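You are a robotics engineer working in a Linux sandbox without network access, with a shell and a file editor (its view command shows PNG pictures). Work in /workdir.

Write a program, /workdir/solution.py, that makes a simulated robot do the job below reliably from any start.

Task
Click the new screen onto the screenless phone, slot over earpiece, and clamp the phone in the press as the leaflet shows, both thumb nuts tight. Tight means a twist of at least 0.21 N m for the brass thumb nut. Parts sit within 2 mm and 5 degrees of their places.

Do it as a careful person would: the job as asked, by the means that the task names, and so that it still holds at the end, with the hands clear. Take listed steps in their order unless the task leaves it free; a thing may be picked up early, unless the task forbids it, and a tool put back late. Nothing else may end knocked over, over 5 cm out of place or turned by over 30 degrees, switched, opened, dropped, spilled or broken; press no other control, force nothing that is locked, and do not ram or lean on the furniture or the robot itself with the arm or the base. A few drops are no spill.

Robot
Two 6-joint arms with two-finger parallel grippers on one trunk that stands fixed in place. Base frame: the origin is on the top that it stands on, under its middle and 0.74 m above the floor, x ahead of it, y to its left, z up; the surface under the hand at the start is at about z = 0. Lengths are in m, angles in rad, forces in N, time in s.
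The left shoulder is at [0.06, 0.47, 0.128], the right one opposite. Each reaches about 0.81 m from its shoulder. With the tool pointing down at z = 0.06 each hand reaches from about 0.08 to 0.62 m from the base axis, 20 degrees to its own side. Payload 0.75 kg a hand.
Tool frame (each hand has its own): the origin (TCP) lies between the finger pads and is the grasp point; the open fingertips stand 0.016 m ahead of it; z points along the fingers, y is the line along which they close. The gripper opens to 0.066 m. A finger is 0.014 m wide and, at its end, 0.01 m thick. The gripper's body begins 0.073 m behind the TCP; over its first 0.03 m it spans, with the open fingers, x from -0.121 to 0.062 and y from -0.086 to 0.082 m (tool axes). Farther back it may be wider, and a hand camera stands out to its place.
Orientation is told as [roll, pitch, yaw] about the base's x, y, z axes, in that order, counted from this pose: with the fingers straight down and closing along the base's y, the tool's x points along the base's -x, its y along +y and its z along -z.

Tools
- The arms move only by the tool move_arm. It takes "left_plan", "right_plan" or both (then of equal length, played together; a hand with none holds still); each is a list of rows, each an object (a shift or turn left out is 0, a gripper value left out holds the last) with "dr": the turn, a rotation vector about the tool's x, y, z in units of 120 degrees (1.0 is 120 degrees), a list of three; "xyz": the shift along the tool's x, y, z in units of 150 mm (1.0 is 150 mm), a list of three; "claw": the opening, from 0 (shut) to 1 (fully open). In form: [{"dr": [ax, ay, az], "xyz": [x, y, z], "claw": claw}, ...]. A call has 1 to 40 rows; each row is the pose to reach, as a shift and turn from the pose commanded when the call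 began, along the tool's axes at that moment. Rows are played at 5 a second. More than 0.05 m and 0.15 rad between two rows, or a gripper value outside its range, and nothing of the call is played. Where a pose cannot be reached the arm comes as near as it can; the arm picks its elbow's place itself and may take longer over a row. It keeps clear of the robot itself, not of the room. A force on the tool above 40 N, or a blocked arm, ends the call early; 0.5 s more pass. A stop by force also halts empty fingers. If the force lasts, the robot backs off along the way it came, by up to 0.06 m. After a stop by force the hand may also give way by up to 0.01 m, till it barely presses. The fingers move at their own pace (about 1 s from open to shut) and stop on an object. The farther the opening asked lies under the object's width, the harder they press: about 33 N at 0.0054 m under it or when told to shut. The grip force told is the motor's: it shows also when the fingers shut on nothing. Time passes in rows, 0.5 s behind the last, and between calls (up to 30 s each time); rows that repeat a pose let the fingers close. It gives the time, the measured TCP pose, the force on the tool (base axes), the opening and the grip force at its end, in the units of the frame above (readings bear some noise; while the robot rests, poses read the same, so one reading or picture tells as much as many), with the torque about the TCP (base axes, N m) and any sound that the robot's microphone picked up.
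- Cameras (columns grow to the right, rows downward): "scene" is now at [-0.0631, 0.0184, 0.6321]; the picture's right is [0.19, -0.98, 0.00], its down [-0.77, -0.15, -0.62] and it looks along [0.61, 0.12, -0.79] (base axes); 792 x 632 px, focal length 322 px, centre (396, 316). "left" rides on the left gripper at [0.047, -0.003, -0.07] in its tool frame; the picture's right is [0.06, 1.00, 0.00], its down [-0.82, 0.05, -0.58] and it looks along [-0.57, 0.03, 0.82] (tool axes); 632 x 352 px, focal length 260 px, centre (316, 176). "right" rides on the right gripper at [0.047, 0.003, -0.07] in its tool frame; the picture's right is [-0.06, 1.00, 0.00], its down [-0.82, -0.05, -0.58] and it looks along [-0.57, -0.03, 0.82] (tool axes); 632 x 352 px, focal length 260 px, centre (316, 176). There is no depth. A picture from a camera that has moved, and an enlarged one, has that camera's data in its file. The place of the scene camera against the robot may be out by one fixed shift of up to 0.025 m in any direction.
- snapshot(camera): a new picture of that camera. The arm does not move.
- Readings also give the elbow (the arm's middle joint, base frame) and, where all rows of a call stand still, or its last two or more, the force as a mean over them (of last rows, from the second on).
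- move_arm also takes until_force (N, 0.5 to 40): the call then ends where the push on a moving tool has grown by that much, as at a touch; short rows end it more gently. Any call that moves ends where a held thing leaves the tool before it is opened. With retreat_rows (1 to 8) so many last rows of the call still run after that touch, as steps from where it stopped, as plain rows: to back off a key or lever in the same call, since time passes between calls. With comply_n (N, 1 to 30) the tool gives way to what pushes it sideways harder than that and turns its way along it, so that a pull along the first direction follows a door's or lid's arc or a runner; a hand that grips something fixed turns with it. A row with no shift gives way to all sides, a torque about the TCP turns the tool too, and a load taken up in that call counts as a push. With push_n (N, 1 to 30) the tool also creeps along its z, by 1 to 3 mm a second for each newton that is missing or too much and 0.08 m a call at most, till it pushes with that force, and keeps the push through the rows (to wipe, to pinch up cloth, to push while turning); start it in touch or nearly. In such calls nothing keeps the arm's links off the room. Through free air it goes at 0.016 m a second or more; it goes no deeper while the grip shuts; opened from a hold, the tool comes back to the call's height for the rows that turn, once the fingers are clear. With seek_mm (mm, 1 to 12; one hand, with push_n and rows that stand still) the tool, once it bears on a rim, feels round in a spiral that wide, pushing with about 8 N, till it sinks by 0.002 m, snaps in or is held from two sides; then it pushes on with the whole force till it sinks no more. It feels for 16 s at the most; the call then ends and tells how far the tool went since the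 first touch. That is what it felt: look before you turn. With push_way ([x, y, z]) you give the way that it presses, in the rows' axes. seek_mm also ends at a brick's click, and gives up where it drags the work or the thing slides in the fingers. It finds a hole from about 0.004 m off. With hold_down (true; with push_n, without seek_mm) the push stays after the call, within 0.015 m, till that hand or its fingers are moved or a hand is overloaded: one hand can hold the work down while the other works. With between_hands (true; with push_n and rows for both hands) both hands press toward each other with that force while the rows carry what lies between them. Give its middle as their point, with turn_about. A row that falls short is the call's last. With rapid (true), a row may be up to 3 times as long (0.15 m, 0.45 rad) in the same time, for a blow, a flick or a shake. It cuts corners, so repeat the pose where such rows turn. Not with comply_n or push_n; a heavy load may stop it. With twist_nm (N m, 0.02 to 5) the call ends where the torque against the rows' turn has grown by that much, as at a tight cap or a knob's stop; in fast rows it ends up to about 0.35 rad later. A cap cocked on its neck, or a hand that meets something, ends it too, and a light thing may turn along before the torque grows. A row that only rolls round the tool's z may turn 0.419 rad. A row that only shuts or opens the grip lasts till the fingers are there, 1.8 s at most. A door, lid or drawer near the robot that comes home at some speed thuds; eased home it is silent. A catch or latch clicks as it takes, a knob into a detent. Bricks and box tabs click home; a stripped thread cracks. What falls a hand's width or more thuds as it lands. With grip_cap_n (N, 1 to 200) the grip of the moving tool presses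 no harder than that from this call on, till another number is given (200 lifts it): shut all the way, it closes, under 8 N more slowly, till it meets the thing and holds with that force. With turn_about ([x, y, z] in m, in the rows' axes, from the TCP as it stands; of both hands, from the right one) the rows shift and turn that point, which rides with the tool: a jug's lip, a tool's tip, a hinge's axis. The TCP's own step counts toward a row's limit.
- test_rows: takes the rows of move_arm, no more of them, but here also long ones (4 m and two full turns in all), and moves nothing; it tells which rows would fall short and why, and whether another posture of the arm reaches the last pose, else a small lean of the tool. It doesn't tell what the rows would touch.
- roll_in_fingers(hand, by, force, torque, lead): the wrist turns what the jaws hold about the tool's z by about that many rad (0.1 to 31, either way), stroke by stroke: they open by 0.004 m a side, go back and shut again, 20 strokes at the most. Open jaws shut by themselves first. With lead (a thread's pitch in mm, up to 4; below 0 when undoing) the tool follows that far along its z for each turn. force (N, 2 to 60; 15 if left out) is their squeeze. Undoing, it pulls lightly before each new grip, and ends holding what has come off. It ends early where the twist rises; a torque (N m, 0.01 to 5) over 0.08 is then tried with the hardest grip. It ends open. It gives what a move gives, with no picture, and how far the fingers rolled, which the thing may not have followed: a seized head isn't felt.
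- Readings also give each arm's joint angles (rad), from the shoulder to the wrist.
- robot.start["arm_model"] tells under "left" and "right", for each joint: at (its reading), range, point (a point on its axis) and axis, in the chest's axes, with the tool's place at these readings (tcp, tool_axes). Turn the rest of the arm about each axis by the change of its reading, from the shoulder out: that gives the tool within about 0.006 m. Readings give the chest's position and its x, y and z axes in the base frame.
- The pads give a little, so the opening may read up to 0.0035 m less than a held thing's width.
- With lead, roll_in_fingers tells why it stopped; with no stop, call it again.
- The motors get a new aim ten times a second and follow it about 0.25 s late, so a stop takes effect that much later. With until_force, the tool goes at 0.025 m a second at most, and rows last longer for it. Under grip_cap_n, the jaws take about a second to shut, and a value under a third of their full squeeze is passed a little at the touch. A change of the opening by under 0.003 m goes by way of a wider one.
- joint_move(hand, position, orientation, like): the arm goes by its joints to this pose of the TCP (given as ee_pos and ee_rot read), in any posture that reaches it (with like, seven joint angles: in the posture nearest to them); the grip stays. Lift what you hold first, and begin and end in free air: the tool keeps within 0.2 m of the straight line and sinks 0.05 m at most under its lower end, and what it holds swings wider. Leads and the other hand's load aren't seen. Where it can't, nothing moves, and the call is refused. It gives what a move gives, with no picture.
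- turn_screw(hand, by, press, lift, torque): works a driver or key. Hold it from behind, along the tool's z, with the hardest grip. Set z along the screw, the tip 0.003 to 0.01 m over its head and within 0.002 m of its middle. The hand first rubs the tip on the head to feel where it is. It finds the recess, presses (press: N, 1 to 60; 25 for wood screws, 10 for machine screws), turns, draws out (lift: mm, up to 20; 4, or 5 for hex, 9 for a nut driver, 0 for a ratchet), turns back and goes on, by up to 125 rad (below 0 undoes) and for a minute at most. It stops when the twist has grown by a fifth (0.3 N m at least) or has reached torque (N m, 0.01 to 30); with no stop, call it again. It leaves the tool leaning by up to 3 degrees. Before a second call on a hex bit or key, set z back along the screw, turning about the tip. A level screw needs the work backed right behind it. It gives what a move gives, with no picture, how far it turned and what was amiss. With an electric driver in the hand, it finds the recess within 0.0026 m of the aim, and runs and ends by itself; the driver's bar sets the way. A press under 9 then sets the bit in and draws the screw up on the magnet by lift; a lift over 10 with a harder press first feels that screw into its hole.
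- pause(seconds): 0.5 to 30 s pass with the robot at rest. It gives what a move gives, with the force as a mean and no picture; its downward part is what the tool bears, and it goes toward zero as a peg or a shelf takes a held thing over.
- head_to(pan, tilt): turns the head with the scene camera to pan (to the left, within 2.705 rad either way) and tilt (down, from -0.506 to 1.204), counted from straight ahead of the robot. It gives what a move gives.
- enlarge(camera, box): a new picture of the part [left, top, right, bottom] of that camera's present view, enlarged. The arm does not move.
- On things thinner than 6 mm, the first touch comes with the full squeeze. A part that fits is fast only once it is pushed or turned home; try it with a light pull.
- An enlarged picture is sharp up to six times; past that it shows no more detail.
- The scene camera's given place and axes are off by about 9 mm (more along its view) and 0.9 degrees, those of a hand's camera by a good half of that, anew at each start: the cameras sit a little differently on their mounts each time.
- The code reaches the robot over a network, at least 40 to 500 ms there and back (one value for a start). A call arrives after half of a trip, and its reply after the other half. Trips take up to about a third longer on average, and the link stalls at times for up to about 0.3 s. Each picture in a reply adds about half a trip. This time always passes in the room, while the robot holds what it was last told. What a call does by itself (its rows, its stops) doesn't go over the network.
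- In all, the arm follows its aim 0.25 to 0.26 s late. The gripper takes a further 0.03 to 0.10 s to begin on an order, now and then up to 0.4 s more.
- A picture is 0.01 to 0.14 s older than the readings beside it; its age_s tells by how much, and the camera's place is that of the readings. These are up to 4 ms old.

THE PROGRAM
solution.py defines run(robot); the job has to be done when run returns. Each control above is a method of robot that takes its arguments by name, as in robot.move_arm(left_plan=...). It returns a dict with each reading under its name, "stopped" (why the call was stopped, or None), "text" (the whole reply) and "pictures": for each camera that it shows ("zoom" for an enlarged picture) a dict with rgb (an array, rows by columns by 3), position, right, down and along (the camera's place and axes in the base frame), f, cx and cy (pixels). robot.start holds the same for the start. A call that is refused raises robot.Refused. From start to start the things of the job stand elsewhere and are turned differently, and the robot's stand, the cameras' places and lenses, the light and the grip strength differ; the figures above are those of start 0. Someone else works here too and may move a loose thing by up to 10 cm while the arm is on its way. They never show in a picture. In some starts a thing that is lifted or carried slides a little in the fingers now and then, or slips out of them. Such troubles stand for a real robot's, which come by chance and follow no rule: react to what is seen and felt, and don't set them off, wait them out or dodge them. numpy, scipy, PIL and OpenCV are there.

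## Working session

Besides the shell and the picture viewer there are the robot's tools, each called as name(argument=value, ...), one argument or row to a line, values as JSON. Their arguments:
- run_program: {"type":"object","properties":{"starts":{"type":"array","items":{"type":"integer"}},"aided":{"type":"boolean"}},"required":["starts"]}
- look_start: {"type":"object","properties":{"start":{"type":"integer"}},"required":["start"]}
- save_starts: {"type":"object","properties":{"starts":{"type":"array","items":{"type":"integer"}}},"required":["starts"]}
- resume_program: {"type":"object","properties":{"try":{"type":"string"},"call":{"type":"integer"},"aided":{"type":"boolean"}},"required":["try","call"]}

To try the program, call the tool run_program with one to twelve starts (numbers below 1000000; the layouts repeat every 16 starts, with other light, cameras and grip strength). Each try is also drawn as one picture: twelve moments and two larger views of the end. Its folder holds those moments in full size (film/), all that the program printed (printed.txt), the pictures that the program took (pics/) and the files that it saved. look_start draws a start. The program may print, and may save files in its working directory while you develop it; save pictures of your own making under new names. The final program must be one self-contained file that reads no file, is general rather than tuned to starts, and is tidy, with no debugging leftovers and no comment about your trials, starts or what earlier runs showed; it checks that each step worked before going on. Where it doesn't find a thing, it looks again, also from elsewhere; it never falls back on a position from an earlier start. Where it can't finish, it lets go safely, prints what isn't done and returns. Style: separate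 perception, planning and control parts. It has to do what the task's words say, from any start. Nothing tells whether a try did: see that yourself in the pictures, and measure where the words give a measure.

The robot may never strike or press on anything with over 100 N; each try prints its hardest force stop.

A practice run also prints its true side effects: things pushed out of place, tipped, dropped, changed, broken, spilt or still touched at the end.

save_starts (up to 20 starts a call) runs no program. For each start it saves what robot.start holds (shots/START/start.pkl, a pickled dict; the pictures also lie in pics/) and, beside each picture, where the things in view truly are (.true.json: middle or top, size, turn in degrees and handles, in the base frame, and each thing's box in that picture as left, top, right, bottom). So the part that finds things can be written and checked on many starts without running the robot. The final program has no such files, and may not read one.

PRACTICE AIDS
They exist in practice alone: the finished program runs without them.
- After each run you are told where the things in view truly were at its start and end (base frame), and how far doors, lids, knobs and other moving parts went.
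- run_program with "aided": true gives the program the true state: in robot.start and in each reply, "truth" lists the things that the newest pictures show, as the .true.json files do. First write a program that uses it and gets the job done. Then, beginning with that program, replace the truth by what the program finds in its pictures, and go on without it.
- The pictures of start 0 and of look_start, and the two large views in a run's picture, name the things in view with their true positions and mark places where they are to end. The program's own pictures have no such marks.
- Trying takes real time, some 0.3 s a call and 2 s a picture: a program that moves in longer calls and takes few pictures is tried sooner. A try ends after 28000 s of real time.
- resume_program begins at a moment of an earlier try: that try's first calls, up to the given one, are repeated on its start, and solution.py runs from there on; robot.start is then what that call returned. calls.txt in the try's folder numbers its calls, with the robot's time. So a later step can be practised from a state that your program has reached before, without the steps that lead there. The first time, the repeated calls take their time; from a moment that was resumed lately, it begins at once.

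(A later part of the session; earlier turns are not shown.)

```bash
cd /workdir; cat src/d_bench.py
```

```text
class Trouble(Exception):
    """Something did not go as planned."""


def demand(condition, complaint):
    if not condition:
        raise Trouble(complaint)


def camera_pose(picture):
    u, _, v = np.linalg.svd(np.c_[picture['right'], picture['down'], picture['along']])
    T = pose(picture['position'])
    T[:3, :3] = u @ v
    return T


class Bench:
    """Keeps track of where the things are, with the scene camera and the hands' cameras."""

    PRESS_AREA = (0.15, 0.48, -0.3, 0.3)
    WHOLE_AREA = (-0.05, 0.62, -0.62, 0.62)
    TILTS = np.array([(18, 0, 0), (-18, 0, 0), (0, 15, 0), (0, -15, 0)]) * DEG
    NUT_TILTS = [tilt * DEG * np.array([np.cos(a), np.sin(a), 0]) for tilt, ways in ((180, 1), (90, 12), (28, 6), (155, 4))
                 for a in np.arange(ways) * 2 * np.pi / ways]
    SURE, LIKELY = 0.94, 0.68

    def __init__(self, robot, arms):
        self.robot, self.arms = robot, arms
        self.scene = Body('scene camera', local=camera_pose(robot.start['pictures']['scene']))
        self.overview = View(robot.start['pictures']['scene'], self.scene)
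        self.press = Body('press', press_shape())
        self.mould = Body('mould', mould_shape())
        self.phone = Body('phone', phone_shape())
        self.screen = Body('screen', screen_shape())
        self.pad = Body('pad', slab_shape(96.9, 28.0, 8, 'dark'))
        self.plate = Body('plate', slab_shape(99.85, 27.05, 10, 'red'))
        self.nuts = [Body('nut', nut_shape()) for _ in range(2)]
        self.loose = [self.mould, self.plate, self.pad, self.screen, self.phone] + self.nuts
        self.known = []
        self.stack = [self.press]
        self.fixtures = [Body('robot', robot_shape([arm.chain.shoulder for arm in arms]))]

    def blockers(self):
        return self.known + [body for arm in self.arms for body in arm.bulk]

    def around(self, points, without):
        """The things that may be near these points."""
        low, high = points.min(axis=0)[:2] - 0.14, points.max(axis=0)[:2] + 0.14
        return self.fixtures + [body for body in self.known if body not in without
                                and np.all((body.world[:2, 3] > low) & (body.world[:2, 3] < high))]

    def ground(self, points, without):
        """How high the things stand at these points' places, but for those left out."""
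        return np.max([body.tops(points) for body in self.around(points, without)], axis=0)

    def room(self, points, without):
        """How far points keep from the table and from the things, but for those left out."""
        return min(points[:, 2].min(), *(body.distance(points) for body in self.around(points, without)))

    def lay_flat(self, part):
        """Set a part that seems to lie level right on what is under it."""
        T = part.world
        heights = self.ground(apply(T, part.shape.sole(5 * MM)), [part])
        fall, ray = T[2, 3] - heights.max(), (self.scene.world - T)[:3, 3]
        if tilt_of(T) < (2.5 if part.shape.symmetry else 7) * DEG and abs(fall) < 3.5 * MM:
            if np.mean(heights > heights.max() - 0.5 * MM) > 0.5:
                part.local = flat(*(T[:3, 3] - ray * fall / ray[2]), yaw_of(T))

    # ----- pictures -----

    def new_overview(self):
        self.overview = View(self.robot.snapshot(camera='scene')['pictures']['scene'], self.scene)

    def zoom(self, T, shape, margin=25 * MM):
        """An enlarged scene picture round a shape at a pose."""
        pixels = self.overview.project(apply(T, np.vstack(shape.corners)))[0]
        size = self.overview.size
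        border = margin * self.overview.f / norm(T[:3, 3] - self.scene.world[:3, 3])
        box = size * np.clip(((np.ptp(pixels, axis=0) + 2 * border) / size).max(), 1 / 6, 1)
        corner = np.clip((pixels.min(axis=0) + pixels.max(axis=0) - box) / 2, 0, size - box)
        reply = self.robot.enlarge(camera='scene', box=[int(v) for v in np.r_[corner, corner + box]])
        return View(reply['pictures']['zoom'], self.scene)

    # ----- finding things from afar -----

    def survey(self):
        """Find the press and the loose parts. Their known heights correct the scene camera."""
        self.new_overview()
        views = {self.press: self.find_press()}
        for part in self.loose:
            views[part] = self.find(part)
        self.level_scene({body: view for body, view in views.items() if view is not None})
        for part, mat in ((self.screen, mat_shape(22, -8, (0, -86), 50)), (self.pad, mat_shape(0, 0, (-82, 0, 82), 77))):
            if part in self.known and abs(part.world[2, 3] - RIB_TOP) < 5 * MM:
                self.fixtures.append(Body('mat', mat, level_over(part, 0)))
        for part in self.known[1:]:
            self.lay_flat(part)

    def find_press(self):
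        found = []
        for _, T in candidates(self.overview, self.press.shape, 0, self.PRESS_AREA, 4):
            self.press.local, given = T, self.scene.local.copy()
            view = self.zoom(T, self.press.shape, 35 * MM)
            fit = Fit([(view, self.press)], {self.press: spread(12, 18, 0.8, 4)}, []).search((6, 3, 1.5)).refine()
            found.append((fit.agreement(), self.press.local, view))
            if fit.agreement() > 0.7:
                break
        agreement, self.press.local, view = max(found, key=lambda item: item[0], default=(0, None, None))
        demand(agreement > 0.5, 'the press is not to be seen')
        self.known.append(self.press)
        self.move_all(raised(np.eye(4), -self.press.world[2, 3]))
        return view

    def move_all(self, change):
        for body in [self.scene] + self.known + self.fixtures[1:]:
            if body.parent is None:
                body.local = change @ body.local

    def level_scene(self, views):
        """Tilt and lift the whole scene so that the things that lie flat come to their heights."""
        rows, misses = [], []
        for body in views:
            x, y, z = body.world[:3, 3]
            height = 0 if body is self.press or body in self.nuts else RIB_TOP
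            if body is not self.mould and tilt_of(body.world) < 3 * DEG and abs(z - height) < 10 * MM:
                weight = 0.3 if body in self.nuts else 1.0
                rows.append(weight * np.array([1, y, -x]))
                misses.append(weight * (height - z))
        rows, misses = np.vstack([rows, [[0, 0.07, 0], [0, 0, 0.07]]]), np.r_[misses, 0, 0]
        lift, roll, pitch = np.linalg.lstsq(rows, misses, rcond=None)[0]
        self.move_all(pose((0, 0, lift), (roll, pitch, 0)))
        self.press.local = flat(*self.press.world[:2, 3], 0, yaw_of(self.press.world))
        Fit([(views[self.press], self.press)], {self.press: spread(2, 1.5, 0.1, 0.5)}, self.blockers()).refine()

    def places(self, part, view, area, fallen):
        """Where a part may lie by its colours: on the bench and, if it may have fallen, on the press or against it."""
        found = candidates(view, part.shape, 2 * MM if part in self.nuts else RIB_TOP - 4 * MM, area, 10)
        found = [item for item in found if not self.taken(view, item[1], part)][:4]
        x, y = self.press.world[:2, 3]
        for height in (26 * MM, 46 * MM) if fallen else ():
            found += candidates(view, part.shape, height, (x - 0.07, x + 0.07, y - 0.13, y + 0.13), 1)
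        for tilt in np.array([30, -30, 55, -55]) * DEG if fallen and part.shape.symmetry else ():
            height = abs(np.sin(tilt)) * part.shape.width / 2 + 3 * MM
            found += candidates(view, part.shape, height, (x - 0.1, x + 0.1, y - 0.13, y + 0.13), 1, tilt)
        found = sorted((item for item in found if not self.taken(view, item[1], part)), key=lambda item: -item[0])
        return [T for score, T in found if score > 0.4 * found[0][0]]

    def guesses(self, part, close, area, fallen):
        """Views, poses and their spreads from which to fit a part: first as its colours suggest, then tilted."""
        shape, seen = part.shape, []
        for T in self.places(part, close or self.overview, area, fallen):
            views = [view for view, other in seen if norm((T - other)[:2, 3]) < 30 * MM]
            seen.append((close or (views[0] if views else self.zoom(T, shape, 35 * MM)), T))
            for tilt in (2, 9):
                yield *seen[-1], spread(8, 8, tilt, 5) if shape.symmetry else spread(5, 5, tilt / 2, 0.01)
        middle = pose((0, 0, 0.6 * shape.top))
        for (view, T), turn in product(seen[:3], self.TILTS if shape.symmetry else self.NUT_TILTS):
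            turned, ray = T @ middle @ pose(turn=turn) @ inv(middle), (view.camera.world - T)[:3, 3]
            T = shifted(turned, ray * (max(shape.lowest(T) - 0.14 * shape.length, 1 * MM) - shape.lowest(turned)) / ray[2])
            yield view, T, spread(8, 8, 9, 7) if shape.symmetry else spread(4, 4, 8, 0.01)

    def match(self, part, view, sigma, fallen):
        """Fit a part from where it is put. Gives how well its edges agree, less if it seems not to rest on anything."""
        fit = Fit([(view, part)], {part: sigma}, self.blockers()).search((6, 3, 1.5)).refine()
        least = 0.5 if part in self.nuts and view.camera is not self.scene else 0.35
        if len(fit.sights[0].edges) < least * len(part.shape.edges) or colour_share(view, part, self.blockers()) < 0.25:
            return 0.0
        if part in self.nuts and any(norm((part.world - nut.world)[:2, 3]) < 26 * MM for nut in self.nuts if nut in self.known):
            return 0.0
        bearing, doubt = (part.shape.sole(), 2 * MM) if part.shape.symmetry else (np.vstack(part.shape.corners), 7 * MM)
        gap = self.room(apply(part.world, bearing), [part]) if fallen else 0.0
        return fit.agreement() - 0.12 * ramp(abs(gap), doubt, doubt + 4 * MM)

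    def find(self, part, close=None, area=WHOLE_AREA, fallen=False):
        """Look for a loose part in the overview or in a hand's view. Gives the view that shows it, or None."""
        self.forget(part)
        best = (self.LIKELY, part.local, None)
        for count, (view, part.local, sigma) in enumerate(self.guesses(part, close, area, fallen)):
            best = max(best, (self.match(part, view, sigma, fallen), part.local, view), key=lambda item: item[0])
            if best[0] > self.SURE - count * (0.005 if fallen else 0.05) and best[2] is not None:
                break
        _, part.local, view = best
        if view is not None:
            self.known.append(part)
        return view

    def taken(self, view, T, part):
        """Whether what a view shows at this place is the robot, or a part that could be mistaken for the given one."""
        rivals = self.nuts + [body for body in (self.phone, self.screen) if body not in self.stack] if part in self.nuts else []
        eye, top = view.camera.world[:3, 3], apply(T, (0, 0, part.shape.top))
        behind = eye + (top - eye) * eye[2] / (eye - top)[2]
        return hidden(behind[None], eye, self.fixtures[:1] + [body for body in rivals if body in self.known])[0]

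    def forget(self, part):
        part.attach(None)
        self.known = [body for body in self.known if body is not part]
        self.stack = [body for body in self.stack if body is not part]

    def is_bare(self, T, shape):
        """Whether the overview shows nothing but the table where a shape would lie."""
        x, y = shape.length / 2 + 10 * MM, shape.width / 2 + 20 * MM
        grid = [(a, b, 0) for a in np.linspace(-x, x, 21) for b in np.linspace(-y, y, 11)]
        pixels = self.overview.project(apply(T, grid))[0]
        if not self.overview.inside(pixels).all():
            return False
        u, v = pixels.round().astype(int).T
        return np.mean(sum(self.overview.colour(name)[v, u] for name in ('grey', 'dark', 'green', 'red', 'brass'))) < 0.02

    # ----- measuring from nearby -----

    def sight_part(self, arm, part, wide):
        """Measure the hand against a part that lies before it. Tells whether the part is there."""
        view = arm.picture()
        for search in sorted({wide, True}):
            free = {arm.hand: spread(10, 8, 3, 3) if search else spread(2, 2, 0.7, 0.7)}
            fit = Fit([(view, part)], free, self.blockers())
            if search:
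                fit.search((8, 4, 2))
            off = fit.refine().offset()
            if fit.agreement() > 0.6 and norm(off[:3]) < 20 * MM and norm(off[3:]) < 9 * DEG:
                arm.learn()
                return True
            fit.undo()
        return False

    @staticmethod
    def shows(view, body):
        return bool(view.inside(view.project(body.world[:3, 3])[0]))

    def align_with_arm(self, arm):
        """Remove the scene camera's sideways error, from a hand's look at the press."""
        view, read = arm.picture(), arm.hand.world
        pairs = [(view, body) for body in self.known if self.shows(view, body)]
        best = (0, None)
        for shift in [(0, 0)] + [(x, y) for x in (-0.018, 0.018) for y in (-0.018, 0.018)]:
            arm.hand.local = shifted(read, (*shift, 0))
            fit = Fit(pairs, {arm.hand: spread(14, 8, 3, 3)}, self.blockers()).search((10, 5, 2.5)).refine()
            best = max(best, (fit.agreement(self.press), arm.hand.local), key=lambda item: item[0])
            if best[0] > 0.7:
                break
        if best[0] < 0.5:
            arm.hand.local = read
            return False
        change = pose((*(read - best[1])[:2, 3], 0))
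        self.move_all(change)
        arm.hand.local = change @ best[1]
        arm.learn()
        return True

    def sight_nut(self, arm, nut):
        """Measure the hand against the press, and how high a nut stands on its stud."""
        close, far = arm.picture(), self.zoom(self.press.world, self.press.shape, 10 * MM)
        below = [body for body in self.stack if body is not nut]
        height = spread(0.1, 3, 0.1, 0.01)
        for guides in ([], below + [nut], below):
            before = [(body, body.local) for body in (arm.hand, nut, self.scene)]
            if guides:
                Fit([(far, nut)], {nut: height}, self.blockers()).search((2.5, 1.2))
                Fit([(close, body) for body in guides], {arm.hand: spread(5, 5, 2, 2)}, self.blockers()).search().refine()
                Fit([(close, nut), (far, nut)], {nut: height}, self.blockers()).search((2.5, 1.2))
            free = {arm.hand: spread(2, 2, 0.7, 0.7), self.scene: spread(0.1, 0.1, 0.02, 0.02), nut: height / 3}
            fit = Fit([(view, body) for view in (close, far) for body in below + [nut]], free, self.blockers())
            fit.refine((2.0, 1.2, 0.8, 0.5, 0.5))
            if fit.agreement(nut, close) > 0.75 and (fit.overall(close, below) or 0) > 0.55:
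                arm.learn()
                return True
            for body, local in before:
                body.local = local
        return False

    def sight_held(self, arm, part):
        """Measure how a part lies in the fingers. Tells whether it is there."""
        fit = Fit([(arm.picture(), part)], {part: self.slack(part)}, self.blockers()).search((5, 2.5, 1.2)).refine()
        if fit.agreement() < 0.55:
            fit.undo()
        return fit.agreement() >= 0.55

    @staticmethod
    def slack(part):
        return spread(4.5, 4, 5, 3) if part.shape.symmetry else spread(3.5, 3.5, 5, 0.01)

    def sight_fallen(self, arm, part):
        """Measure a part that lies anyhow: against the hand first, and then both against the scene."""
        part.attach(arm.hand)
        seen = self.sight_stack(arm, part, True, part)
        part.attach(None)
        self.lay_flat(part)
        return seen

    def sight_stack(self, arm, part, wide, focus=None):
        """Measure the hand, and a part that is held or lies there, against the press and what is on it."""
        focus = focus or self.press
        close, far = arm.picture(), self.zoom(focus.world, focus.shape, (10 if focus is self.press else 35) * MM)
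        below = [body for body in self.stack if body is not part]
        for search in sorted({wide, True}):
            before = [(body, body.local) for body in [arm.hand, part, self.scene] + below]
            if search:
                own = self.slack(part)
                if part.rides_on(arm.hand):
                    Fit([(close, part)], {part: own}, self.blockers()).search((5, 2.5, 1.2)).refine()
                pairs = [(close, body) for body in below] + ([(far, part)] if part.rides_on(arm.hand) else [])
                Fit(pairs, {arm.hand: spread(7, 6, 2, 2)}, self.blockers()).search((6, 3, 1.5)).refine()
                if not part.rides_on(arm.hand):
                    Fit([(close, part), (far, part)], {part: own}, self.blockers()).search((5, 2.5, 1.2))
            free = {arm.hand: spread(2, 2, 0.7, 0.7) if search else spread(0.5, 0.3, 0.2, 0.2),
                    self.scene: spread(0.1, 0.1, 0.02, 0.02),
                    part: spread(1, 1, 1, 0.7 if part.shape.symmetry else 0.01)}
            free.update({body: spread(0.3, 0.05, 0.03, 0.2 if body.shape.symmetry else 0.01) for body in below[1:]})
            fit = Fit([(view, body) for view in (close, far) for body in below + [part]], free, self.blockers())
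            fit.refine((2.0, 1.2, 0.8, 0.5, 0.5))
            ties = [share for share in (fit.overall(close, below), fit.overall(far, [part])) if share is not None]
            if fit.agreement(part, close) > 0.55 and ties and min(ties) > 0.45:
                arm.learn()
                return True
            for body, local in before:
                body.local = local
        return False
```

```bash
cd /workdir; sed -n 1,300p src/g_job.py
```

```text
# =============================================================================
# The job
# =============================================================================

def offset_from(seat, part):
    """How a part lies against the nearest of the poses that are as good as its seat."""
    return min((between(T, part.world) for T in alike(part, seat)), key=lambda off: abs(off[5]))


def is_near(part, seat):
    off = offset_from(seat, part)
    return norm(off[:2]) < 10 * MM and norm(off[3:]) < 15 * DEG


def sits(part, seat):
    off = offset_from(seat, part)
    level = norm(off[3:5]) < (2 if part.shape.symmetry else 8) * DEG
    return level and norm(off[:2]) < 1.6 * MM and off[2] < 2 * MM and (abs(off[5]) < 3 * DEG or not part.shape.symmetry)


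class Handler:
    """Picks parts up and puts them down, with one arm at a time."""

    ATTEMPTS = 16
    CARRY_HEIGHT = 48 * MM
    SPOTS = [(0.3, 0.3), (0.3, -0.3), (0.14, 0.2), (0.14, -0.2), (0.44, 0.16), (0.44, -0.16), (0.24, 0.0),
             (0.44, 0.44), (0.44, -0.44), (0.0, 0.24), (0.0, -0.24)]

    def __init__(self, arms, bench, planner):
        self.arms, self.bench, self.planner = arms, bench, planner

    def make_room_for(self, arm):
        for other in self.arms:
            if other is not arm:
                other.park()

    def locate(self, part):
        """Find a part anew: with the arms out of the way, else from above where it was last, else all over the bench."""
        bench = self.bench
        self.make_room_for(None)
        bench.new_overview()
        if bench.find(part, fallen=True):
            return
        for x, y in [part.world[:2, 3]] + self.SPOTS:
            for arm, place in self.planner.lookouts(x, y):
                self.make_room_for(arm)
                arm.travel(place, claw=1.0)
                if bench.find(part, arm.picture(), (x - 0.13, x + 0.13, y - 0.13, y + 0.13), fallen=True):
                    return
        raise Trouble('the %s is not to be seen' % part.name)

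    # ----- picking up -----

    def look_at_loose(self, arm, part, wide):
        demand(self.bench.sight_part(arm, part, wide), 'the %s is not where it was' % part.name)

    def pick(self, part, move):
        arm = move.arm
        part.local = move.source
        over = (22 * MM if is_upset(part) else part.shape.top - apply(move.grasp, TIP_CORNERS)[:, 2].min()) + 7 * MM
        across = (part.world @ move.grasp)[:3, 1]
        along = np.cross(across, (0, 0, 1)) / np.hypot(*across[:2])
        up = np.cross(along, across)

        def target(height):
            return shifted(part.world @ move.grasp, height * up)

        def bring_to(height, sideways, upward, tries):
            scales = np.array([along * (0.3 if part.shape.symmetry else 1), across, up * sideways / upward])

            def miss(q):
                T = arm.true_pose(q)
                return np.r_[scales @ apply(T - target(height), FINGER_TIP), between(target(0), T)[3:] * (0.11, 0.04, 0.04)]
            arm.settle(miss, lambda m: np.abs(m).max() < sideways, tries)

        self.make_room_for(arm)
        arm.travel(raised(target(0), 60 * MM), claw=opening_for(part) / FULL_GAP)
        self.look_at_loose(arm, part, wide=True)
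        arm.go(target(over))
        self.look_at_loose(arm, part, wide=False)
        bring_to(over, max((opening_for(part) - part.shape.width) / 2 - 2.2 * MM, 1.3 * MM) / 1.5, 4 * MM, 5)
        last = 1.5 * MM * move.scrapes
        arm.go(target(last), stride=5 * MM)
        demand((arm.hand.world - target(last))[2, 3] < 4.5 * MM, 'the fingers find no room beside the %s' % part.name)
        bring_to(last, 1.8 * MM, (1.5 if move.scrapes else 1) * MM, 3)
        if move.scrapes:
            arm.sink((arm.hand.world - target(0))[2, 3] + 2 * MM, rest=False)
        arm.grip(0)
        demand(self.holds(arm, part), 'the fingers missed the %s' % part.name)
        part.attach(arm.hand)
        arm.load = HANDLING[part.name].weight

    @staticmethod
    def holds(arm, part):
        return -5 * MM < arm.gap - part.shape.width < 2 * MM

    @staticmethod
    def overhang(part):
        """How far the fingertips reach below a held part."""
        return -apply(inv(part.local), TIP_CORNERS)[:, 2].min()

    def carry(self, arm, part, *places):
        """Take a held part by way of poses: low over the bench, and above the studs."""
        points = np.vstack([apply(part.local, cloud(part.shape, 15 * MM)), FINGER_TIP, *arm.hand.shape.corners])

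        def lack(T):
            x, y, z = apply(inv(self.bench.press.world) @ T, points).T
            away = np.hypot(np.maximum(np.abs(x) - STUD_X, 0), y)
            return (np.clip(STUD_TOP + 50 * MM - away, self.CARRY_HEIGHT, STUD_TOP + 14 * MM) - z).max()

        arm.travel(*(place @ inv(part.local) for place in places), lack=lack)

    # ----- putting down -----

    def look_at_held(self, arm, part, wide=False):
        demand(self.holds(arm, part), 'the %s slipped' % part.name)
        demand(self.bench.sight_stack(arm, part, wide), 'the %s is not to be seen in the hand' % part.name)

    def look_at_placed(self, arm, part, wide=False):
        demand(self.bench.sight_stack(arm, part, wide), 'the %s is not to be seen in the press' % part.name)

    def bring_over(self, arm, part, entry):
        """Bring a held part over its place in the press. The grip is checked before the part passes the studs."""
        def hand(height, beside=0.0):
            return shifted(entry(), (beside, 0, height)) @ inv(part.local)

        if norm(between(entry(), part.world) * (1, 1, 0, 0.05, 0.05, 0.05)) < 15 * MM:
            arm.go(raised(arm.hand.world, max(entry()[2, 3] - part.world[2, 3], 0) + 8 * MM))
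        else:
            self.carry(arm, part, *self.planner.staging(arm, part, raised(entry(), max(55 * MM - entry()[2, 3], 0))))
            demand(self.holds(arm, part) and self.bench.sight_held(arm, part), 'the %s slipped' % part.name)
            arm.go(hand(14 * MM, (part.world - entry())[0, 3]), hand(14 * MM))
        self.look_at_held(arm, part, wide=True)
        arm.go(hand(4 * MM))

    def line_up(self, arm, part, entry):
        """Hold the part a little above its entry, so that sinking by the shoulder brings it there."""
        ends = np.array([[-0.42, 0, 0], [0.42, 0, 0]]) * part.shape.length * (part.shape.symmetry > 0)

        def miss(q):
            held = arm.true_pose(q) @ part.local
            above = held[2, 3] - entry()[2, 3]
            off = apply(arm.true_pose(arm.by_shoulder(q, -above)) @ part.local, ends) - apply(entry(), ends)
            return np.r_[off[:, :2].ravel(), 0.3 * (above - 4 * MM), 0.03 * held[:2, 2]]

        def within(share):
            return lambda m: max(norm(m[:2]), norm(m[2:4]), *np.abs(m[4:])) < share * HANDLING[part.name].play

        for lap in range(4):
            arm.settle(miss, within(1.0 if lap else 1.3), 6)
            self.look_at_held(arm, part)
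            if within(1.15 + 0.1 * lap)(miss(arm.q)):
                return
        demand(within(2)(miss(arm.q)), 'the %s does not line up' % part.name)

    def enter(self, arm, part, entry, end):
        """Start a held part into its guide, if it has one, on its way down to the pose end(). After a miss, aim against it."""
        ends, lead = [[-0.42 * part.shape.length, 0, 0], [0.42 * part.shape.length, 0, 0]], np.zeros(3)
        for _ in range(4):
            self.line_up(arm, part, lambda: shifted(entry(), lead))
            misses = []
            for most in (12 * MM, 5 * MM):
                arm.sink(min(part.world[2, 3] - end()[2, 3] + 0.5 * MM, most))
                if (entry() - end())[2, 3] < 3 * MM:
                    return
                self.look_at_held(arm, part)
                if apply(part.world, ends)[:, 2].max() < entry()[2, 3] - 1.5 * MM:
                    return
                misses.append((part.world - entry())[:3, 3] * (1, 1, 0))
            lead = np.clip(lead - 0.6 * misses[0], -1 * MM, 1 * MM)
            arm.go(shifted(entry(), lead + (0, 0, 4 * MM)) @ inv(part.local))
        raise Trouble('the %s does not go in' % part.name)

    def slide_down(self, arm, part, end):
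        """Lower a part along its guide. Where it binds, set it straight and go on."""
        def miss(q):
            off = between(end(), arm.true_pose(q) @ part.local)
            return np.r_[off[:2], 0.05 * off[3:]]

        for attempt in range(4):
            if part.world[2, 3] < end()[2, 3] + 2.5 * MM:
                return
            if attempt:
                arm.follow([arm.q], 30 * MM)
                self.look_at_held(arm, part)
                arm.settle(miss, lambda m: np.abs(m).max() < 0.6 * MM, 3)
            arm.go(raised(end(), -0.5 * MM) @ inv(part.local), stride=6 * MM)

    @staticmethod
    def let_go(arm, part):
        part.attach(None)
        arm.grip(arm.gap + 7 * MM)
        arm.load = 0.0
        arm.go(raised(arm.hand.world, 35 * MM))

    def place(self, arm, part, seat):
        """Put a held part in the press, as far down as the fingertips can follow it."""
        sizes = HANDLING[part.name]

        def no_lower_than(height):
            return raised(seat(), max(height, sizes.ledge + 1 * MM + self.overhang(part)) - sizes.seat)

        entry, end = partial(no_lower_than, sizes.entry), partial(no_lower_than, sizes.seat)
        self.bring_over(arm, part, entry)
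        self.enter(arm, part, entry, end)
        self.slide_down(arm, part, end)
        self.let_go(arm, part)
        part.local = raised(part.local, max(sizes.seat - part.world[2, 3], -10 * MM))
        self.look_at_placed(arm, part)

    def set_down(self, arm, part, place):
        """Lay a held part on the bench."""
        place = raised(place, max(-apply(place @ inv(part.local), TIP_CORNERS)[:, 2].min(), -2 * MM))
        self.carry(arm, part, raised(place, 15 * MM))
        arm.go(place @ inv(part.local), stride=4 * MM)
        self.let_go(arm, part)

    def back_out(self, part, source):
        """After a trouble: put the part back if it is still held, and leave the hands empty."""
        for arm in self.arms:
            if part.rides_on(arm.hand) and arm.gap > 10 * MM:
                try:
                    self.set_down(arm, part, source)
                except Trouble as trouble:
                    print('While putting the %s back: %s.' % (part.name, trouble))
        self.bench.forget(part)
        for arm in self.arms:
            arm.load = 0.0
            if not arm.parked:
                arm.grip(max(opening_for(part), arm.gap))

    # ----- pressing -----

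    def press_on(self, part, along, done=lambda: False):
        """Press on a part in the press with shut fingers, harder and harder until done() holds."""
        arm, T = self.planner.touch(part, along, 0)
        self.make_room_for(arm)
        arm.travel(raised(T, 15 * MM), claw=0.0)
        self.look_at_placed(arm, part)
        arm.go(raised(T, 3 * MM))
        arm.settle(lambda q: (arm.true_pose(q) - T)[:2, 3], lambda m: norm(m) < 3 * MM, 2)
        for depth in (10 * MM, 13 * MM):
            arm.sink(depth, rest=False)
            if done():
                break
        arm.go(raised(T, 30 * MM))
        self.look_at_placed(arm, part)

    def press_home(self, part, seat):
        """Press on the higher end of a slab that hangs on the studs. Tells whether the part sits then."""
        for _ in range(2 if part.shape.length > 2 * STUD_X else 0):
            if sits(part, seat) or norm((part.world - seat)[:2, 3]) > 3 * MM or part.world[2, 3] > STUD_TOP - 5 * MM:
                break
            self.press_on(part, 45 * MM * np.clip(part.world[2, 0] / (2 * DEG), -1, 1))
        return sits(part, seat)

    # ----- parts that have gone astray -----

    def inspect(self, part, seat):
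        """Take a close look at a part that has been found anew."""
        arm, T = self.planner.touch(part, 0, 0)
        self.make_room_for(arm)
        arm.travel(raised(T, 40 * MM), claw=opening_for(part) / FULL_GAP)
        seen = self.bench.sight_fallen(arm, part)
        demand(seen or not is_near(part, seat), 'the %s is not to be seen in the press' % part.name)

    def drag(self, part, arm, T, shift):
        """Drag a part by pressing on its middle with shut fingers."""
        self.make_room_for(arm)
        arm.travel(raised(T, 25 * MM), claw=0.0)
        arm.go(raised(T, 3 * MM + 10 * MM * tilt_of(part.world)))
        arm.wipe(shift * (1 + 12 * MM / norm(shift)), 2.5 + HANDLING[part.name].weight)
        arm.go(raised(arm.hand.world, 30 * MM))

    # ----- whole moves -----

    def put_aside(self, part, move):
        demand(move is not None, 'the %s is out of reach' % part.name)
        self.pick(part, move)
        self.set_down(move.arm, part, move.goal)

    def attempt(self, part, seat, missed):
        """One try at bringing a part to its seat, or into a state from which it gets there. Tells whether it sits."""
        goals = alike(part, seat())
        move = None if is_upset(part) else self.planner.best(part, goals, avoid=missed)
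        hard = move is None or len(missed) >= (1 if tilt_of(part.world) > 2 * DEG else 2)
        drag = self.planner.drag(part, goals) if hard and part.shape.symmetry and not self.lies_well(part, move) else None
        if drag is not None:
            missed.clear()
            self.drag(part, *drag)
        elif move is not None:
            missed.append(move.source @ move.grasp)
            self.pick(part, move)
            missed.clear()
            turn = inv(seat()) @ move.goal
            self.place(move.arm, part, lambda: seat() @ turn)
            return self.press_home(part, seat())
        else:
            self.put_aside(part, self.planner.tipping(part) if is_upset(part) else self.planner.relay(part, goals))
        self.bench.forget(part)
```

```bash
cd /workdir; sed -n 300,600p src/g_job.py; cat dev/off.py; cat dev/debug.py
```

```text
        self.bench.forget(part)
        return False

    def lies_well(self, part, move):
        """Whether a part can be taken as it lies, though no arm reaches both it and its seat."""
        return move is None and self.planner.best(part, [part.world]) is not None and tilt_of(part.world) < 2 * DEG

    def install(self, part, seat):
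        """Bring a part to the pose seat(). After a trouble, begin again from wherever it has got to."""
        missed = []
        for _ in range(self.ATTEMPTS):
            lost = part not in self.bench.known
            if lost:
                self.locate(part)
            source = part.world
            try:
                if lost:
                    self.inspect(part, seat())
                if self.press_home(part, seat()) or self.attempt(part, seat, missed):
                    self.bench.stack.append(part)
                    return
            except Trouble as trouble:
                print('Trying again: %s.' % trouble)
                self.back_out(part, source)
        raise Trouble('the %s does not come to its place' % part.name)


class Turner:
    """Runs the nuts down their studs and tightens them, by strokes of the wrist."""

    STROKE, STEP, FINE_STEP = 4.7, 0.27, 0.08
    LAPS = [0.4] + 11 * [0.8] + 20 * [1.6]
    WRIST_STIFFNESS, WRIST_PLAY = 8.5, 0.006
    BEARING, TIGHT, FIRM = 0.17, 0.28, 0.345
    ROOM, SEEN_DOWN = 0.33 * MM, 2.0 * MM
    OPENING = 38 * MM

    def __init__(self, bench, planner, handler):
        self.bench, self.planner, self.handler = bench, planner, handler

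    def on_stud(self, k, height):
        return level_over(self.bench.press, height) @ pose((k * STUD_X, 0, 0))

    def stand_upright(self, nut, height):
        nut.local = self.on_stud(np.sign(apply(inv(self.bench.press.world), nut.world[:3, 3])[0]), height)

    def seen_height(self, arm, nut):
        """How high the pictures show a nut above the plate."""
        counted = nut.local
        for _ in range(3):
            if self.bench.sight_nut(arm, nut):
                height, nut.local = nut.world[2, 3] - PLATE_TOP, counted
                return height
            arm.go(raised(arm.hand.world, 12 * MM) @ pose(turn=(0, 0, 0.4)))
        raise Trouble('a nut is not on its stud')

    def centre_on(self, arm, nut, tolerance):
        """Set the wrist's own axis on the nut's, however the wrist is rolled."""
        goal = apply(self.planner.turner(nut)[1], (0, 0, 13 * MM))

        def miss(q):
            T = arm.true_pose(q * (np.arange(6) != ROLL))
            return np.r_[(apply(T, (0, 0, 13 * MM)) - goal) * (1, 1, 0.5), 0.04 * T[:2, 2]]

        arm.settle(miss, lambda m: np.abs(m).max() < tolerance, 4)

    def go_to(self, nut, look):
        """Bring open fingers round a nut on its stud."""
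        arm, T = self.planner.turner(nut)
        if norm((arm.hand.world - T)[:3, 3]) > 5 * MM:
            self.handler.make_room_for(arm)
            arm.travel(raised(T, 25 * MM), claw=40 * MM / FULL_GAP)
            if look:
                self.seen_height(arm, nut)
            arm.go(raised(T, 20 * MM), T, stride=7 * MM)
        self.centre_on(arm, nut, 0.9 * MM)
        return arm

    def take_hold(self, arm, nut):
        arm.grip(0)
        demand(self.handler.holds(arm, nut), 'the fingers missed a nut')

    def twist(self, arm):
        """The twist on the nut, from the wrist's reading and from how far it trails its aim."""
        return (arm.reply[arm.side + '_torque'][2] + self.WRIST_STIFFNESS * (arm.roll_lag - self.WRIST_PLAY)) / 2

    def spin(self, arm, nut, angle):
        """Turn a free nut, clockwise or back. Tells whether it ran all the way."""
        count = int(np.ceil(abs(angle) / self.STROKE))
        end, free = angle / count / 2, True
        for _ in range(count):
            if free:
                arm.roll_to(-end, self.OPENING)
                self.centre_on(arm, nut, 1.3 * MM)
                self.take_hold(arm, nut)
                free = arm.roll_to(end, twist_nm=0.2 if angle > 0 else 0.7)
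                nut.local = raised(nut.local, -(arm.wound + end) * THREAD_LEAD)
        arm.roll_to(0, self.OPENING)
        return free

    def run_down(self, nut):
        """Run a nut that lies on its thread down until it is just short of the plate."""
        start = HANDLING['nut'].seat
        self.stand_upright(nut, start if nut.world[2, 3] > start - 2 * MM else nut.world[2, 3])
        for lap in range(4):
            arm = self.go_to(nut, look=not lap)
            free = self.spin(arm, nut, max(nut.world[2, 3] - PLATE_TOP - self.ROOM, 0.1 * MM) / THREAD_LEAD)
            height = self.seen_height(arm, nut)
            if height < self.SEEN_DOWN:
                self.stand_upright(nut, PLATE_TOP + self.ROOM)
                return
            self.stand_upright(nut, PLATE_TOP + height - 1 * MM)
            if not free:
                self.spin(self.go_to(nut, look=False), nut, -np.pi)
        raise Trouble('a nut does not run down')

    def turn_on(self, nut, angle, look):
        """Turn a nut on in steps, and in fine ones once it bears. Gives the last twist."""
        arm = self.go_to(nut, look)
        aim, twist, most = -angle / 2, 0.0, 0.0
        arm.roll_to(aim)
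        self.take_hold(arm, nut)
        while most < self.FIRM and aim < angle / 2 + (0.5 if most > self.BEARING else -0.1):
            aim += self.FINE_STEP if most > self.BEARING else min(self.STEP, angle / 2 - aim)
            arm.roll_to(aim)
            twist = self.twist(arm)
            most = max(most, twist)
        if most > self.BEARING:
            arm.roll_to(arm.wound)
        arm.grip(self.OPENING)
        return twist

    def tighten(self, nuts):
        """Turn the nuts by turns, so that the plate stays level, until each withstands the twist after the other."""
        tight, look = 0, False
        for visit, lap in enumerate(self.LAPS):
            try:
                twist = self.turn_on(nuts[visit % 2], lap, look or visit % 12 > 9)
                tight, look = tight + 1 if twist > self.TIGHT else 0, False
            except Trouble as trouble:
                print('Trying again: %s.' % trouble)
                self.handler.make_room_for(None)
                tight, look = 0, True
            if tight == 3:
                return
        raise Trouble('a nut does not come tight')

    def loosen(self, nuts):
        for nut in 2 * nuts:
            self.spin(self.go_to(nut, look=False), nut, -1.2)


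class Job:
    """The steps of the leaflet."""

    def __init__(self, robot):
        self.robot, self.sounds = robot, []
        self.arms = [Arm(robot, side, self.sounds) for side in ('left', 'right')]
        self.bench = Bench(robot, self.arms)
        self.planner = Planner(self.bench, self.arms)
        self.handler = Handler(self.arms, self.bench, self.planner)
        self.turner = Turner(self.bench, self.planner, self.handler)

    def get_ready(self):
        bench = self.bench
        self.handler.make_room_for(None)
        bench.survey()
        x, y = bench.press.world[:2, 3]
        for arm, beside, height in [(self.arms[0], 0.13, 0.16), (self.arms[1], -0.13, 0.16), (self.arms[0], 0.09, 0.2)]:
            self.handler.make_room_for(arm)
            arm.travel(flat(x, y + beside, height, -np.sign(beside) * np.pi / 2) @ DOWN)
            if bench.align_with_arm(arm):
                return
        raise Trouble('the hand cameras do not find the press')

    def lay_on(self, part, below, turn=0.0):
        self.handler.install(part, lambda: level_over(below, HANDLING[part.name].seat) @ flat(0, 0, 0, turn))

    def fit_mould(self):
        self.lay_on(self.bench.mould, self.bench.press)

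    def fit_phone(self):
        """The earpiece goes to the left, as on the leaflet."""
        mould = self.bench.mould
        self.lay_on(self.bench.phone, mould, 0 if np.sin(yaw_of(mould.world)) < 0 else np.pi)

    def lay_screen(self):
        self.lay_on(self.bench.screen, self.bench.phone)

    def clicked(self):
        return [sound for sound in self.sounds if sound in ('snap', 'pop')][-1:] == ['snap']

    def click_screen(self):
        screen = self.bench.screen
        for _ in range(3):
            try:
                for along in (0, 35 * MM, -35 * MM):
                    self.handler.press_on(screen, along, self.clicked)
                    if self.clicked():
                        return
            except Trouble as trouble:
                print('While pressing on the screen: %s.' % trouble)
            if self.clicked():
                return
            print('Trying again: the screen does not click.')
            self.bench.forget(screen)
            self.lay_screen()
        raise Trouble('the screen does not click')

    def fit_pad(self):
        self.lay_on(self.bench.pad, self.bench.press)

    def fit_plate(self):
        self.lay_on(self.bench.plate, self.bench.press)

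    def pair_nuts(self):
        """Each nut with the stud that it is brought to most easily."""
        for nut in self.bench.nuts:
            if nut not in self.bench.known:
                self.handler.locate(nut)

        def cost(nut, k):
            move = self.planner.best(nut, alike(nut, self.turner.on_stud(k, HANDLING['nut'].seat)))
            return 20 if move is None else move.cost

        return min((list(zip(self.bench.nuts, sides)) for sides in ((1, -1), (-1, 1))),
                   key=lambda pairs: sum(cost(*pair) for pair in pairs))

    def fit_nut(self, nut, k):
        for _ in range(3):
            self.handler.install(nut, lambda: self.turner.on_stud(k, HANDLING['nut'].seat))
            try:
                return self.turner.run_down(nut)
            except Trouble as trouble:
                print('Trying again: %s.' % trouble)
                self.handler.back_out(nut, nut.world)
        raise Trouble('a nut does not run down')

    def fit_nuts(self):
        for nut, k in self.pair_nuts():
            self.fit_nut(nut, k)

    def tighten_nuts(self):
        """Uneven pressure can unclick the screen. Then it is pressed on anew."""
        nuts = [body for body in reversed(self.bench.stack) if body in self.bench.nuts]
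        self.turner.tighten(nuts)
        for _ in range(2):
            if not self.clicked():
                print('Trying again: the screen has come loose.')
                self.turner.loosen(nuts)
                self.turner.tighten(nuts[::-1])
        demand(self.clicked(), 'the screen has come loose')

    def steps(self):
        return [('look at the bench', self.get_ready), ('put the mould on the studs', self.fit_mould),
                ('lay the phone in the mould', self.fit_phone), ('lay the screen on the phone', self.lay_screen),
                ('click the screen on', self.click_screen), ('lay the pad on', self.fit_pad),
                ('lay the plate on', self.fit_plate), ('run the nuts down', self.fit_nuts),
                ('tighten the nuts', self.tighten_nuts)]

    def withdraw(self):
        """Open the fingers and take the hands away."""
        for arm in self.arms:
            try:
                if not arm.parked:
                    arm.grip(max(arm.gap + 7 * MM, 40 * MM))
                arm.park()
            except Trouble as trouble:
                print('While withdrawing: %s.' % trouble)


def run(robot):
    job = Job(robot)
    steps = job.steps()
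    for k, (_, step) in enumerate(steps):
        try:
            step()
        except Trouble as trouble:
            print('Stopped: %s. Not done: %s.' % (trouble, ', '.join(name for name, _ in steps[k:])))
            break
    job.withdraw()
import sys; sys.path.insert(0,'/workdir/dev')
from util import *
import time, os
os.chdir('/tmp')
exec(srcs(*sorted(glob.glob('/workdir/src/*.py'))))
exec(open('/workdir/dev/debug.py').read())
def _say(*a): _print('[%.0fs]' % (_time.time()-_n['t0']), *a, flush=True)
print=_print
class Fake:
    """answers pictures from a run's stored ones"""
    def __init__(s, run, scene, zooms):
        s.scene=load('/workdir/runs/%s/pics/%03d_scene'%(run,scene)); s.zooms=[load('/workdir/runs/%s/pics/%03d_zoom'%(run,k)) for k in zooms]
    def snapshot(s, camera): return {'pictures':{'scene':s.scene}}
    def enlarge(s, camera, box):
        c=np.array([(box[0]+box[2])/2,(box[1]+box[3])/2]); d=(c-[s.scene['cx'],s.scene['cy']])/s.scene['f']
        def off(z): return np.abs((d*z['f']+[z['cx'],z['cy']])/z['rgb'].shape[1::-1]-.5).max()
        z=min(s.zooms,key=off) if s.zooms else None
        return {'pictures':{'zoom':z if z is not None and off(z)<.42 else s.scene}}
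def state(run,k,robot=None):
    job=_load('/workdir/runs/%s/state_%d.pkl'%(run,k),robot)
    for n in job.bench.nuts: n.shape=nut_shape()
    job.planner=Planner(job.bench,job.arms); job.handler=Handler(job.arms,job.bench,job.planner)
    for a in job.arms: a.hand.local=pose((0.3,a.chain.shoulder[1],0.22))@DOWN
    return job


# ---- development only ----
import pickle as _pickle, time as _time, os as _os, traceback as _tb, sys as _sys
import warnings as _w; _w.simplefilter('ignore', UserWarning)
np.set_printoptions(precision=2, suppress=True, linewidth=200)
_n = {'calls': 0, 'pic': 0, 't0': _time.time()}
_log = []
_pics = []
def _say(*a):
    with open('log.txt', 'a') as f: print('[%3d %4.0fs]' % (_n['calls'], _time.time() - _n['t0']), *a, file=f)
_print = print
def print(*a, **k):
    if k: return _print(*a, **k)
    _print(*a); _say(*a)
def _p(T):
    r = Rotation.from_matrix(T[:3, :3]).as_euler('xyz', degrees=True)
    return '(%.1f %.1f %.1f | %.1f %.1f %.1f)' % (*(T[:3, 3] * 1e3), *r)
def _d(v):
    return '(%.2f %.2f %.2f | %.2f %.2f %.2f)' % (*(v[:3] * 1e3), *(v[3:] / DEG))
class _Robot:
    def __init__(s, r): s._r = r; s.start = r.start; s.Refused = r.Refused
    def __getattr__(s, k):
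        if k.startswith('_'): raise AttributeError(k)
        f = getattr(s._r, k)
        def g(**kw):
            out = f(**kw); _n['calls'] += 1
            t = out.get('text', '')
            if k in ('snapshot', 'enlarge'): _pics.append(out); del _pics[:-2]
            extra = [l for l in t.split('\n') if not l.startswith(('clock', 'left_', 'right_', 'chest', 'head pan', 'left joints allow', 'right joints allow', 'stops so far'))]
            if out.get('stopped') or out.get('heard') or (k not in ('snapshot', 'enlarge') and any(extra)): _say('   ', k, 'stopped:', out.get('stopped'), extra)
            return out
        return g
def _draw(fit, tag):
    views = []
    for v, _ in fit.pairs:
        if v not in views: views.append(v)
    ims = []
    for v in views:
        im = cv2.resize(np.clip(v.rgb[:, :, ::-1], 0, 255).astype(np.uint8), None, fx=1.5, fy=1.5, interpolation=cv2.INTER_CUBIC)
        for s in fit.sights:
            if s.view is v:
                good = (s.trust > 0) & (np.abs(s.misses()) < np.maximum(0.9, 0.35 * s.per_mm))
                for p, g in zip(s.pixels, good):
                    q = (p + 0.5) * 1.5 - 0.5
                    cv2.circle(im, (int(q[0] * 16), int(q[1] * 16)), 16, (255, 255, 0) if g else (255, 0, 255), -1, cv2.LINE_AA, 4)
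        ims.append(im)
    w = max(i.shape[1] for i in ims)
    cv2.imwrite('fit_%03d_%s.jpg' % (_n['calls'], tag), np.vstack([np.pad(i, ((0, 0), (0, w - i.shape[1]), (0, 0))) for i in ims]), [1, 88])
_last = {}
def _wrap(cls, name, after=None, before=None):
    f = getattr(cls, name)
    def g(self, *a, **k):
        b = before(self, *a, **k) if before else None
        out = f(self, *a, **k)
        if after: after(self, out, b, *a, **k)
        return out
    setattr(cls, name, g)
_wrap(Fit, 'refine', lambda s, o, b, *a, **k: _last.update(fit=s))
def _agree(fit):
    return ' '.join('%s%s:%.2f/%d' % ('c.' if s.view.camera.parent else 'f.', s.body.name, s.agreement(), len(s.edges)) for s in fit.sights if len(s.edges) >= 8)
def _sight_before(s, arm, *a, **k):
    part = a[0] if a else None
    return arm.hand.world.copy(), (part.local.copy() if part else None)
def _sight_after(tag):
    def f(s, out, b, arm, *a, **k):
        fit = _last['fit']; _draw(fit, tag); part = a[0] if a else None
        _say(tag, part.name if part else '', out, k, 'hand moved', _d(between(b[0], arm.hand.world)), 'err', _d(arm.error.at(arm.q)))
        _say('      ', _agree(fit))
        if tag == 'nut': _say('       nut in press', _p(inv(s.press.world) @ part.world), 'moved', _d(between(b[1], part.local)))
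        if tag == 'stack':
            _say('       part moved', _d(between(b[1], part.local)), 'in press', _p(inv(s.press.world) @ part.world), 'in hand', _p(DOWN @ inv(arm.hand.world) @ part.world))
            far = [v for v, _ in fit.pairs if v.camera is s.scene]; close = [v for v, _ in fit.pairs if v.camera is not s.scene]
            if far and out and False:
                T0 = part.world.copy(); f2 = Fit([(far[0], part)] + [(far[0], x) for x in s.stack if x is not part], {part: spread(20, 20, 5, 5 if part.shape.symmetry else .01), s.scene: spread(5, 5, 1, 1)}, s.blockers()).refine((1, .8, .5, .5))
                _say('       scene-only shift (base)', (part.world - T0)[:3, 3] * 1e3, 'rot', between(T0, part.world)[3:] / DEG); f2.undo()
        if tag == 'part':
            _say('       tip in part', apply(inv(part.world) @ arm.hand.world, FINGER_TIP) * 1e3)
    return f
_wrap(Bench, 'sight_part', _sight_after('part'), _sight_before)
_wrap(Bench, 'sight_stack', _sight_after('stack'), _sight_before)
_wrap(Bench, 'sight_nut', _sight_after('nut'), _sight_before)
_wrap(Bench, 'align_with_arm', _sight_after('align'), _sight_before)
_wrap(Bench, 'find', lambda s, o, b, part, *a, **k: (_draw(_last['fit'], 'find') if o is not None else 0, _say('find', part.name, o is not None, _p(part.world), _agree(_last['fit']))))
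_wrap(Bench, 'survey', lambda s, o, b: [_say('  ', x.name, _p(x.world)) for x in s.known])
def _played(s, out, b, aims, claw=None, **k):
    _log.append((s.side, _n['calls'], _sys._getframe(2).f_code.co_name, np.array(aims), s.q.copy(), s.bias.copy(), s.reply[s.side + '_force']))
    _say('   ', s.side[0], '/'.join(_sys._getframe(i).f_code.co_name for i in (2, 3, 4, 5) if _sys._getframe(i).f_code.co_name not in ('g', 'follow', '_dropping_play')), len(aims), 'rows; at', _p(s.hand.world @ DOWN), 'lag', np.round((s.q - s.aim - s.sag(s.q)) * 1e3, 1), 'F', s.reply[s.side + '_force'], 'Tz', s.reply[s.side + '_torque'][2], 'gap %.1f' % (s.gap * 1e3))
_wrap(Arm, 'play', _played)
_wrap(Planner, 'best', lambda s, o, b, part, *a, **k: _say('plan', part.name, None if o is None else ('%.2f' % o.cost, o.arm.side, 'grasp', _p(o.grasp @ DOWN), 'goal', _p(o.goal))))
_wrap(Turner, 'twist', lambda s, o, b, arm: _say('      twist %.2f wound %.3f lag %.3f Tz %.2f' % (o, arm.wound, arm.roll_lag, arm.reply[arm.side + '_torque'][2])))
_wrap(Turner, 'turn_on', lambda s, o, b, nut, *a, **k: _say('TURN', s.bench.nuts.index(nut), a, '%.2f' % o, 'z %.2f' % (nut.world[2, 3] * 1e3)))
def _save(job, k):
    robots = [(o, o.robot) for o in [job, job.bench] + job.arms]
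    for o, _ in robots: o.robot = None
    keep = job.bench.overview._maps; job.bench.overview._maps = {}
    for a in job.arms:
        a.reply = {x: y for x, y in a.reply.items() if x != 'pictures'}
        for v, _ in a.finger_views: v._maps = {}
    class P(_pickle.Pickler):
        def reducer_override(s, o):
            if isinstance(o, type) and o.__name__ in globals() and globals()[o.__name__] is o and o.__module__ == Job.__module__: return eval, (o.__name__,)
            return NotImplemented
    with open('state_%d.pkl' % k, 'wb') as f: P(f).dump(job)
    for o, r in robots: o.robot = r
    _say('=== saved state', k, 'at call', _n['calls'])
def _keep_before(s, arm, part, wide=False, *a):
    if wide and part.rides_on(arm.hand) and not a and part.name == 'nut':
        _save(_last['job'], 1000 + _n['calls']); return 1000 + _n['calls']
def _keep_after(s, out, b, arm, part, *a):
    if b: _pickle.dump(([{'pictures': p['pictures']} for p in _pics], arm.side, arm.hand.world, part.world), open('pics_%d.pkl' % b, 'wb'))
_wrap(Bench, 'sight_held', lambda s, o, b, arm, part: (_draw(_last['fit'], 'held'), _say('held', part.name, o, _agree(_last['fit']), 'moved', _d(between(b[1], part.local)), 'in hand', _p(DOWN @ part.local))), _sight_before)
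def _load(path, robot):
    class U(_pickle.Unpickler):
        def find_class(s, m, n):
            if n == 'eval': return lambda x: globals()[x]
            return super().find_class(m, n)
    job = U(open(path, 'rb')).load()
    for o in [job, job.bench] + job.arms: o.robot = robot
    return job
def run(robot):
    robot = _Robot(robot); first = 0
    if RESUME:
        job = _load('/workdir/runs/%s/state_%d.pkl' % RESUME[:2], robot); first = RESUME[1]; _n['calls'] = RESUME[2]
        job.planner = Planner(job.bench, job.arms)
        for n in job.bench.nuts: n.shape = nut_shape()
        if not hasattr(job, 'sounds'):
            job.sounds = ['snap']
            for a in job.arms: a.sounds = job.sounds; a.load = 0.0; a.hand.shape = gripper_shape()
            for n in job.bench.nuts: n.shape = nut_shape()
        for a in job.arms: a.chain.clockwise = -np.sign(a.chain.axes[ROLL, 2])
        job.handler = Handler(job.arms, job.bench, job.planner)
        job.turner = Turner(job.bench, job.planner, job.handler)
    else:
        job = Job(robot)
        for a in job.arms: _say(a.side, 'mount', _d(between(a.mount, a.camera.local)))
    _last['job'] = job
    try:
        if 'experiment' in globals(): first = experiment(job)
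        if first is None: return
        for k, (name, step) in enumerate(job.steps()):
            if k < first or k > LAST: continue
            _say('=== step', k, name); step(); _save(job, k + 1)
        if LAST > 50: job.withdraw()
    except Trouble:
        print(_tb.format_exc()); job.withdraw()
    except Exception:
        print(_tb.format_exc())
    finally:
        print('SOUNDS', job.sounds, 'calls', _n['calls'], 'real %.0f' % (_time.time() - _n['t0']))
        _pickle.dump(_log, open('log.pkl', 'wb'))
```

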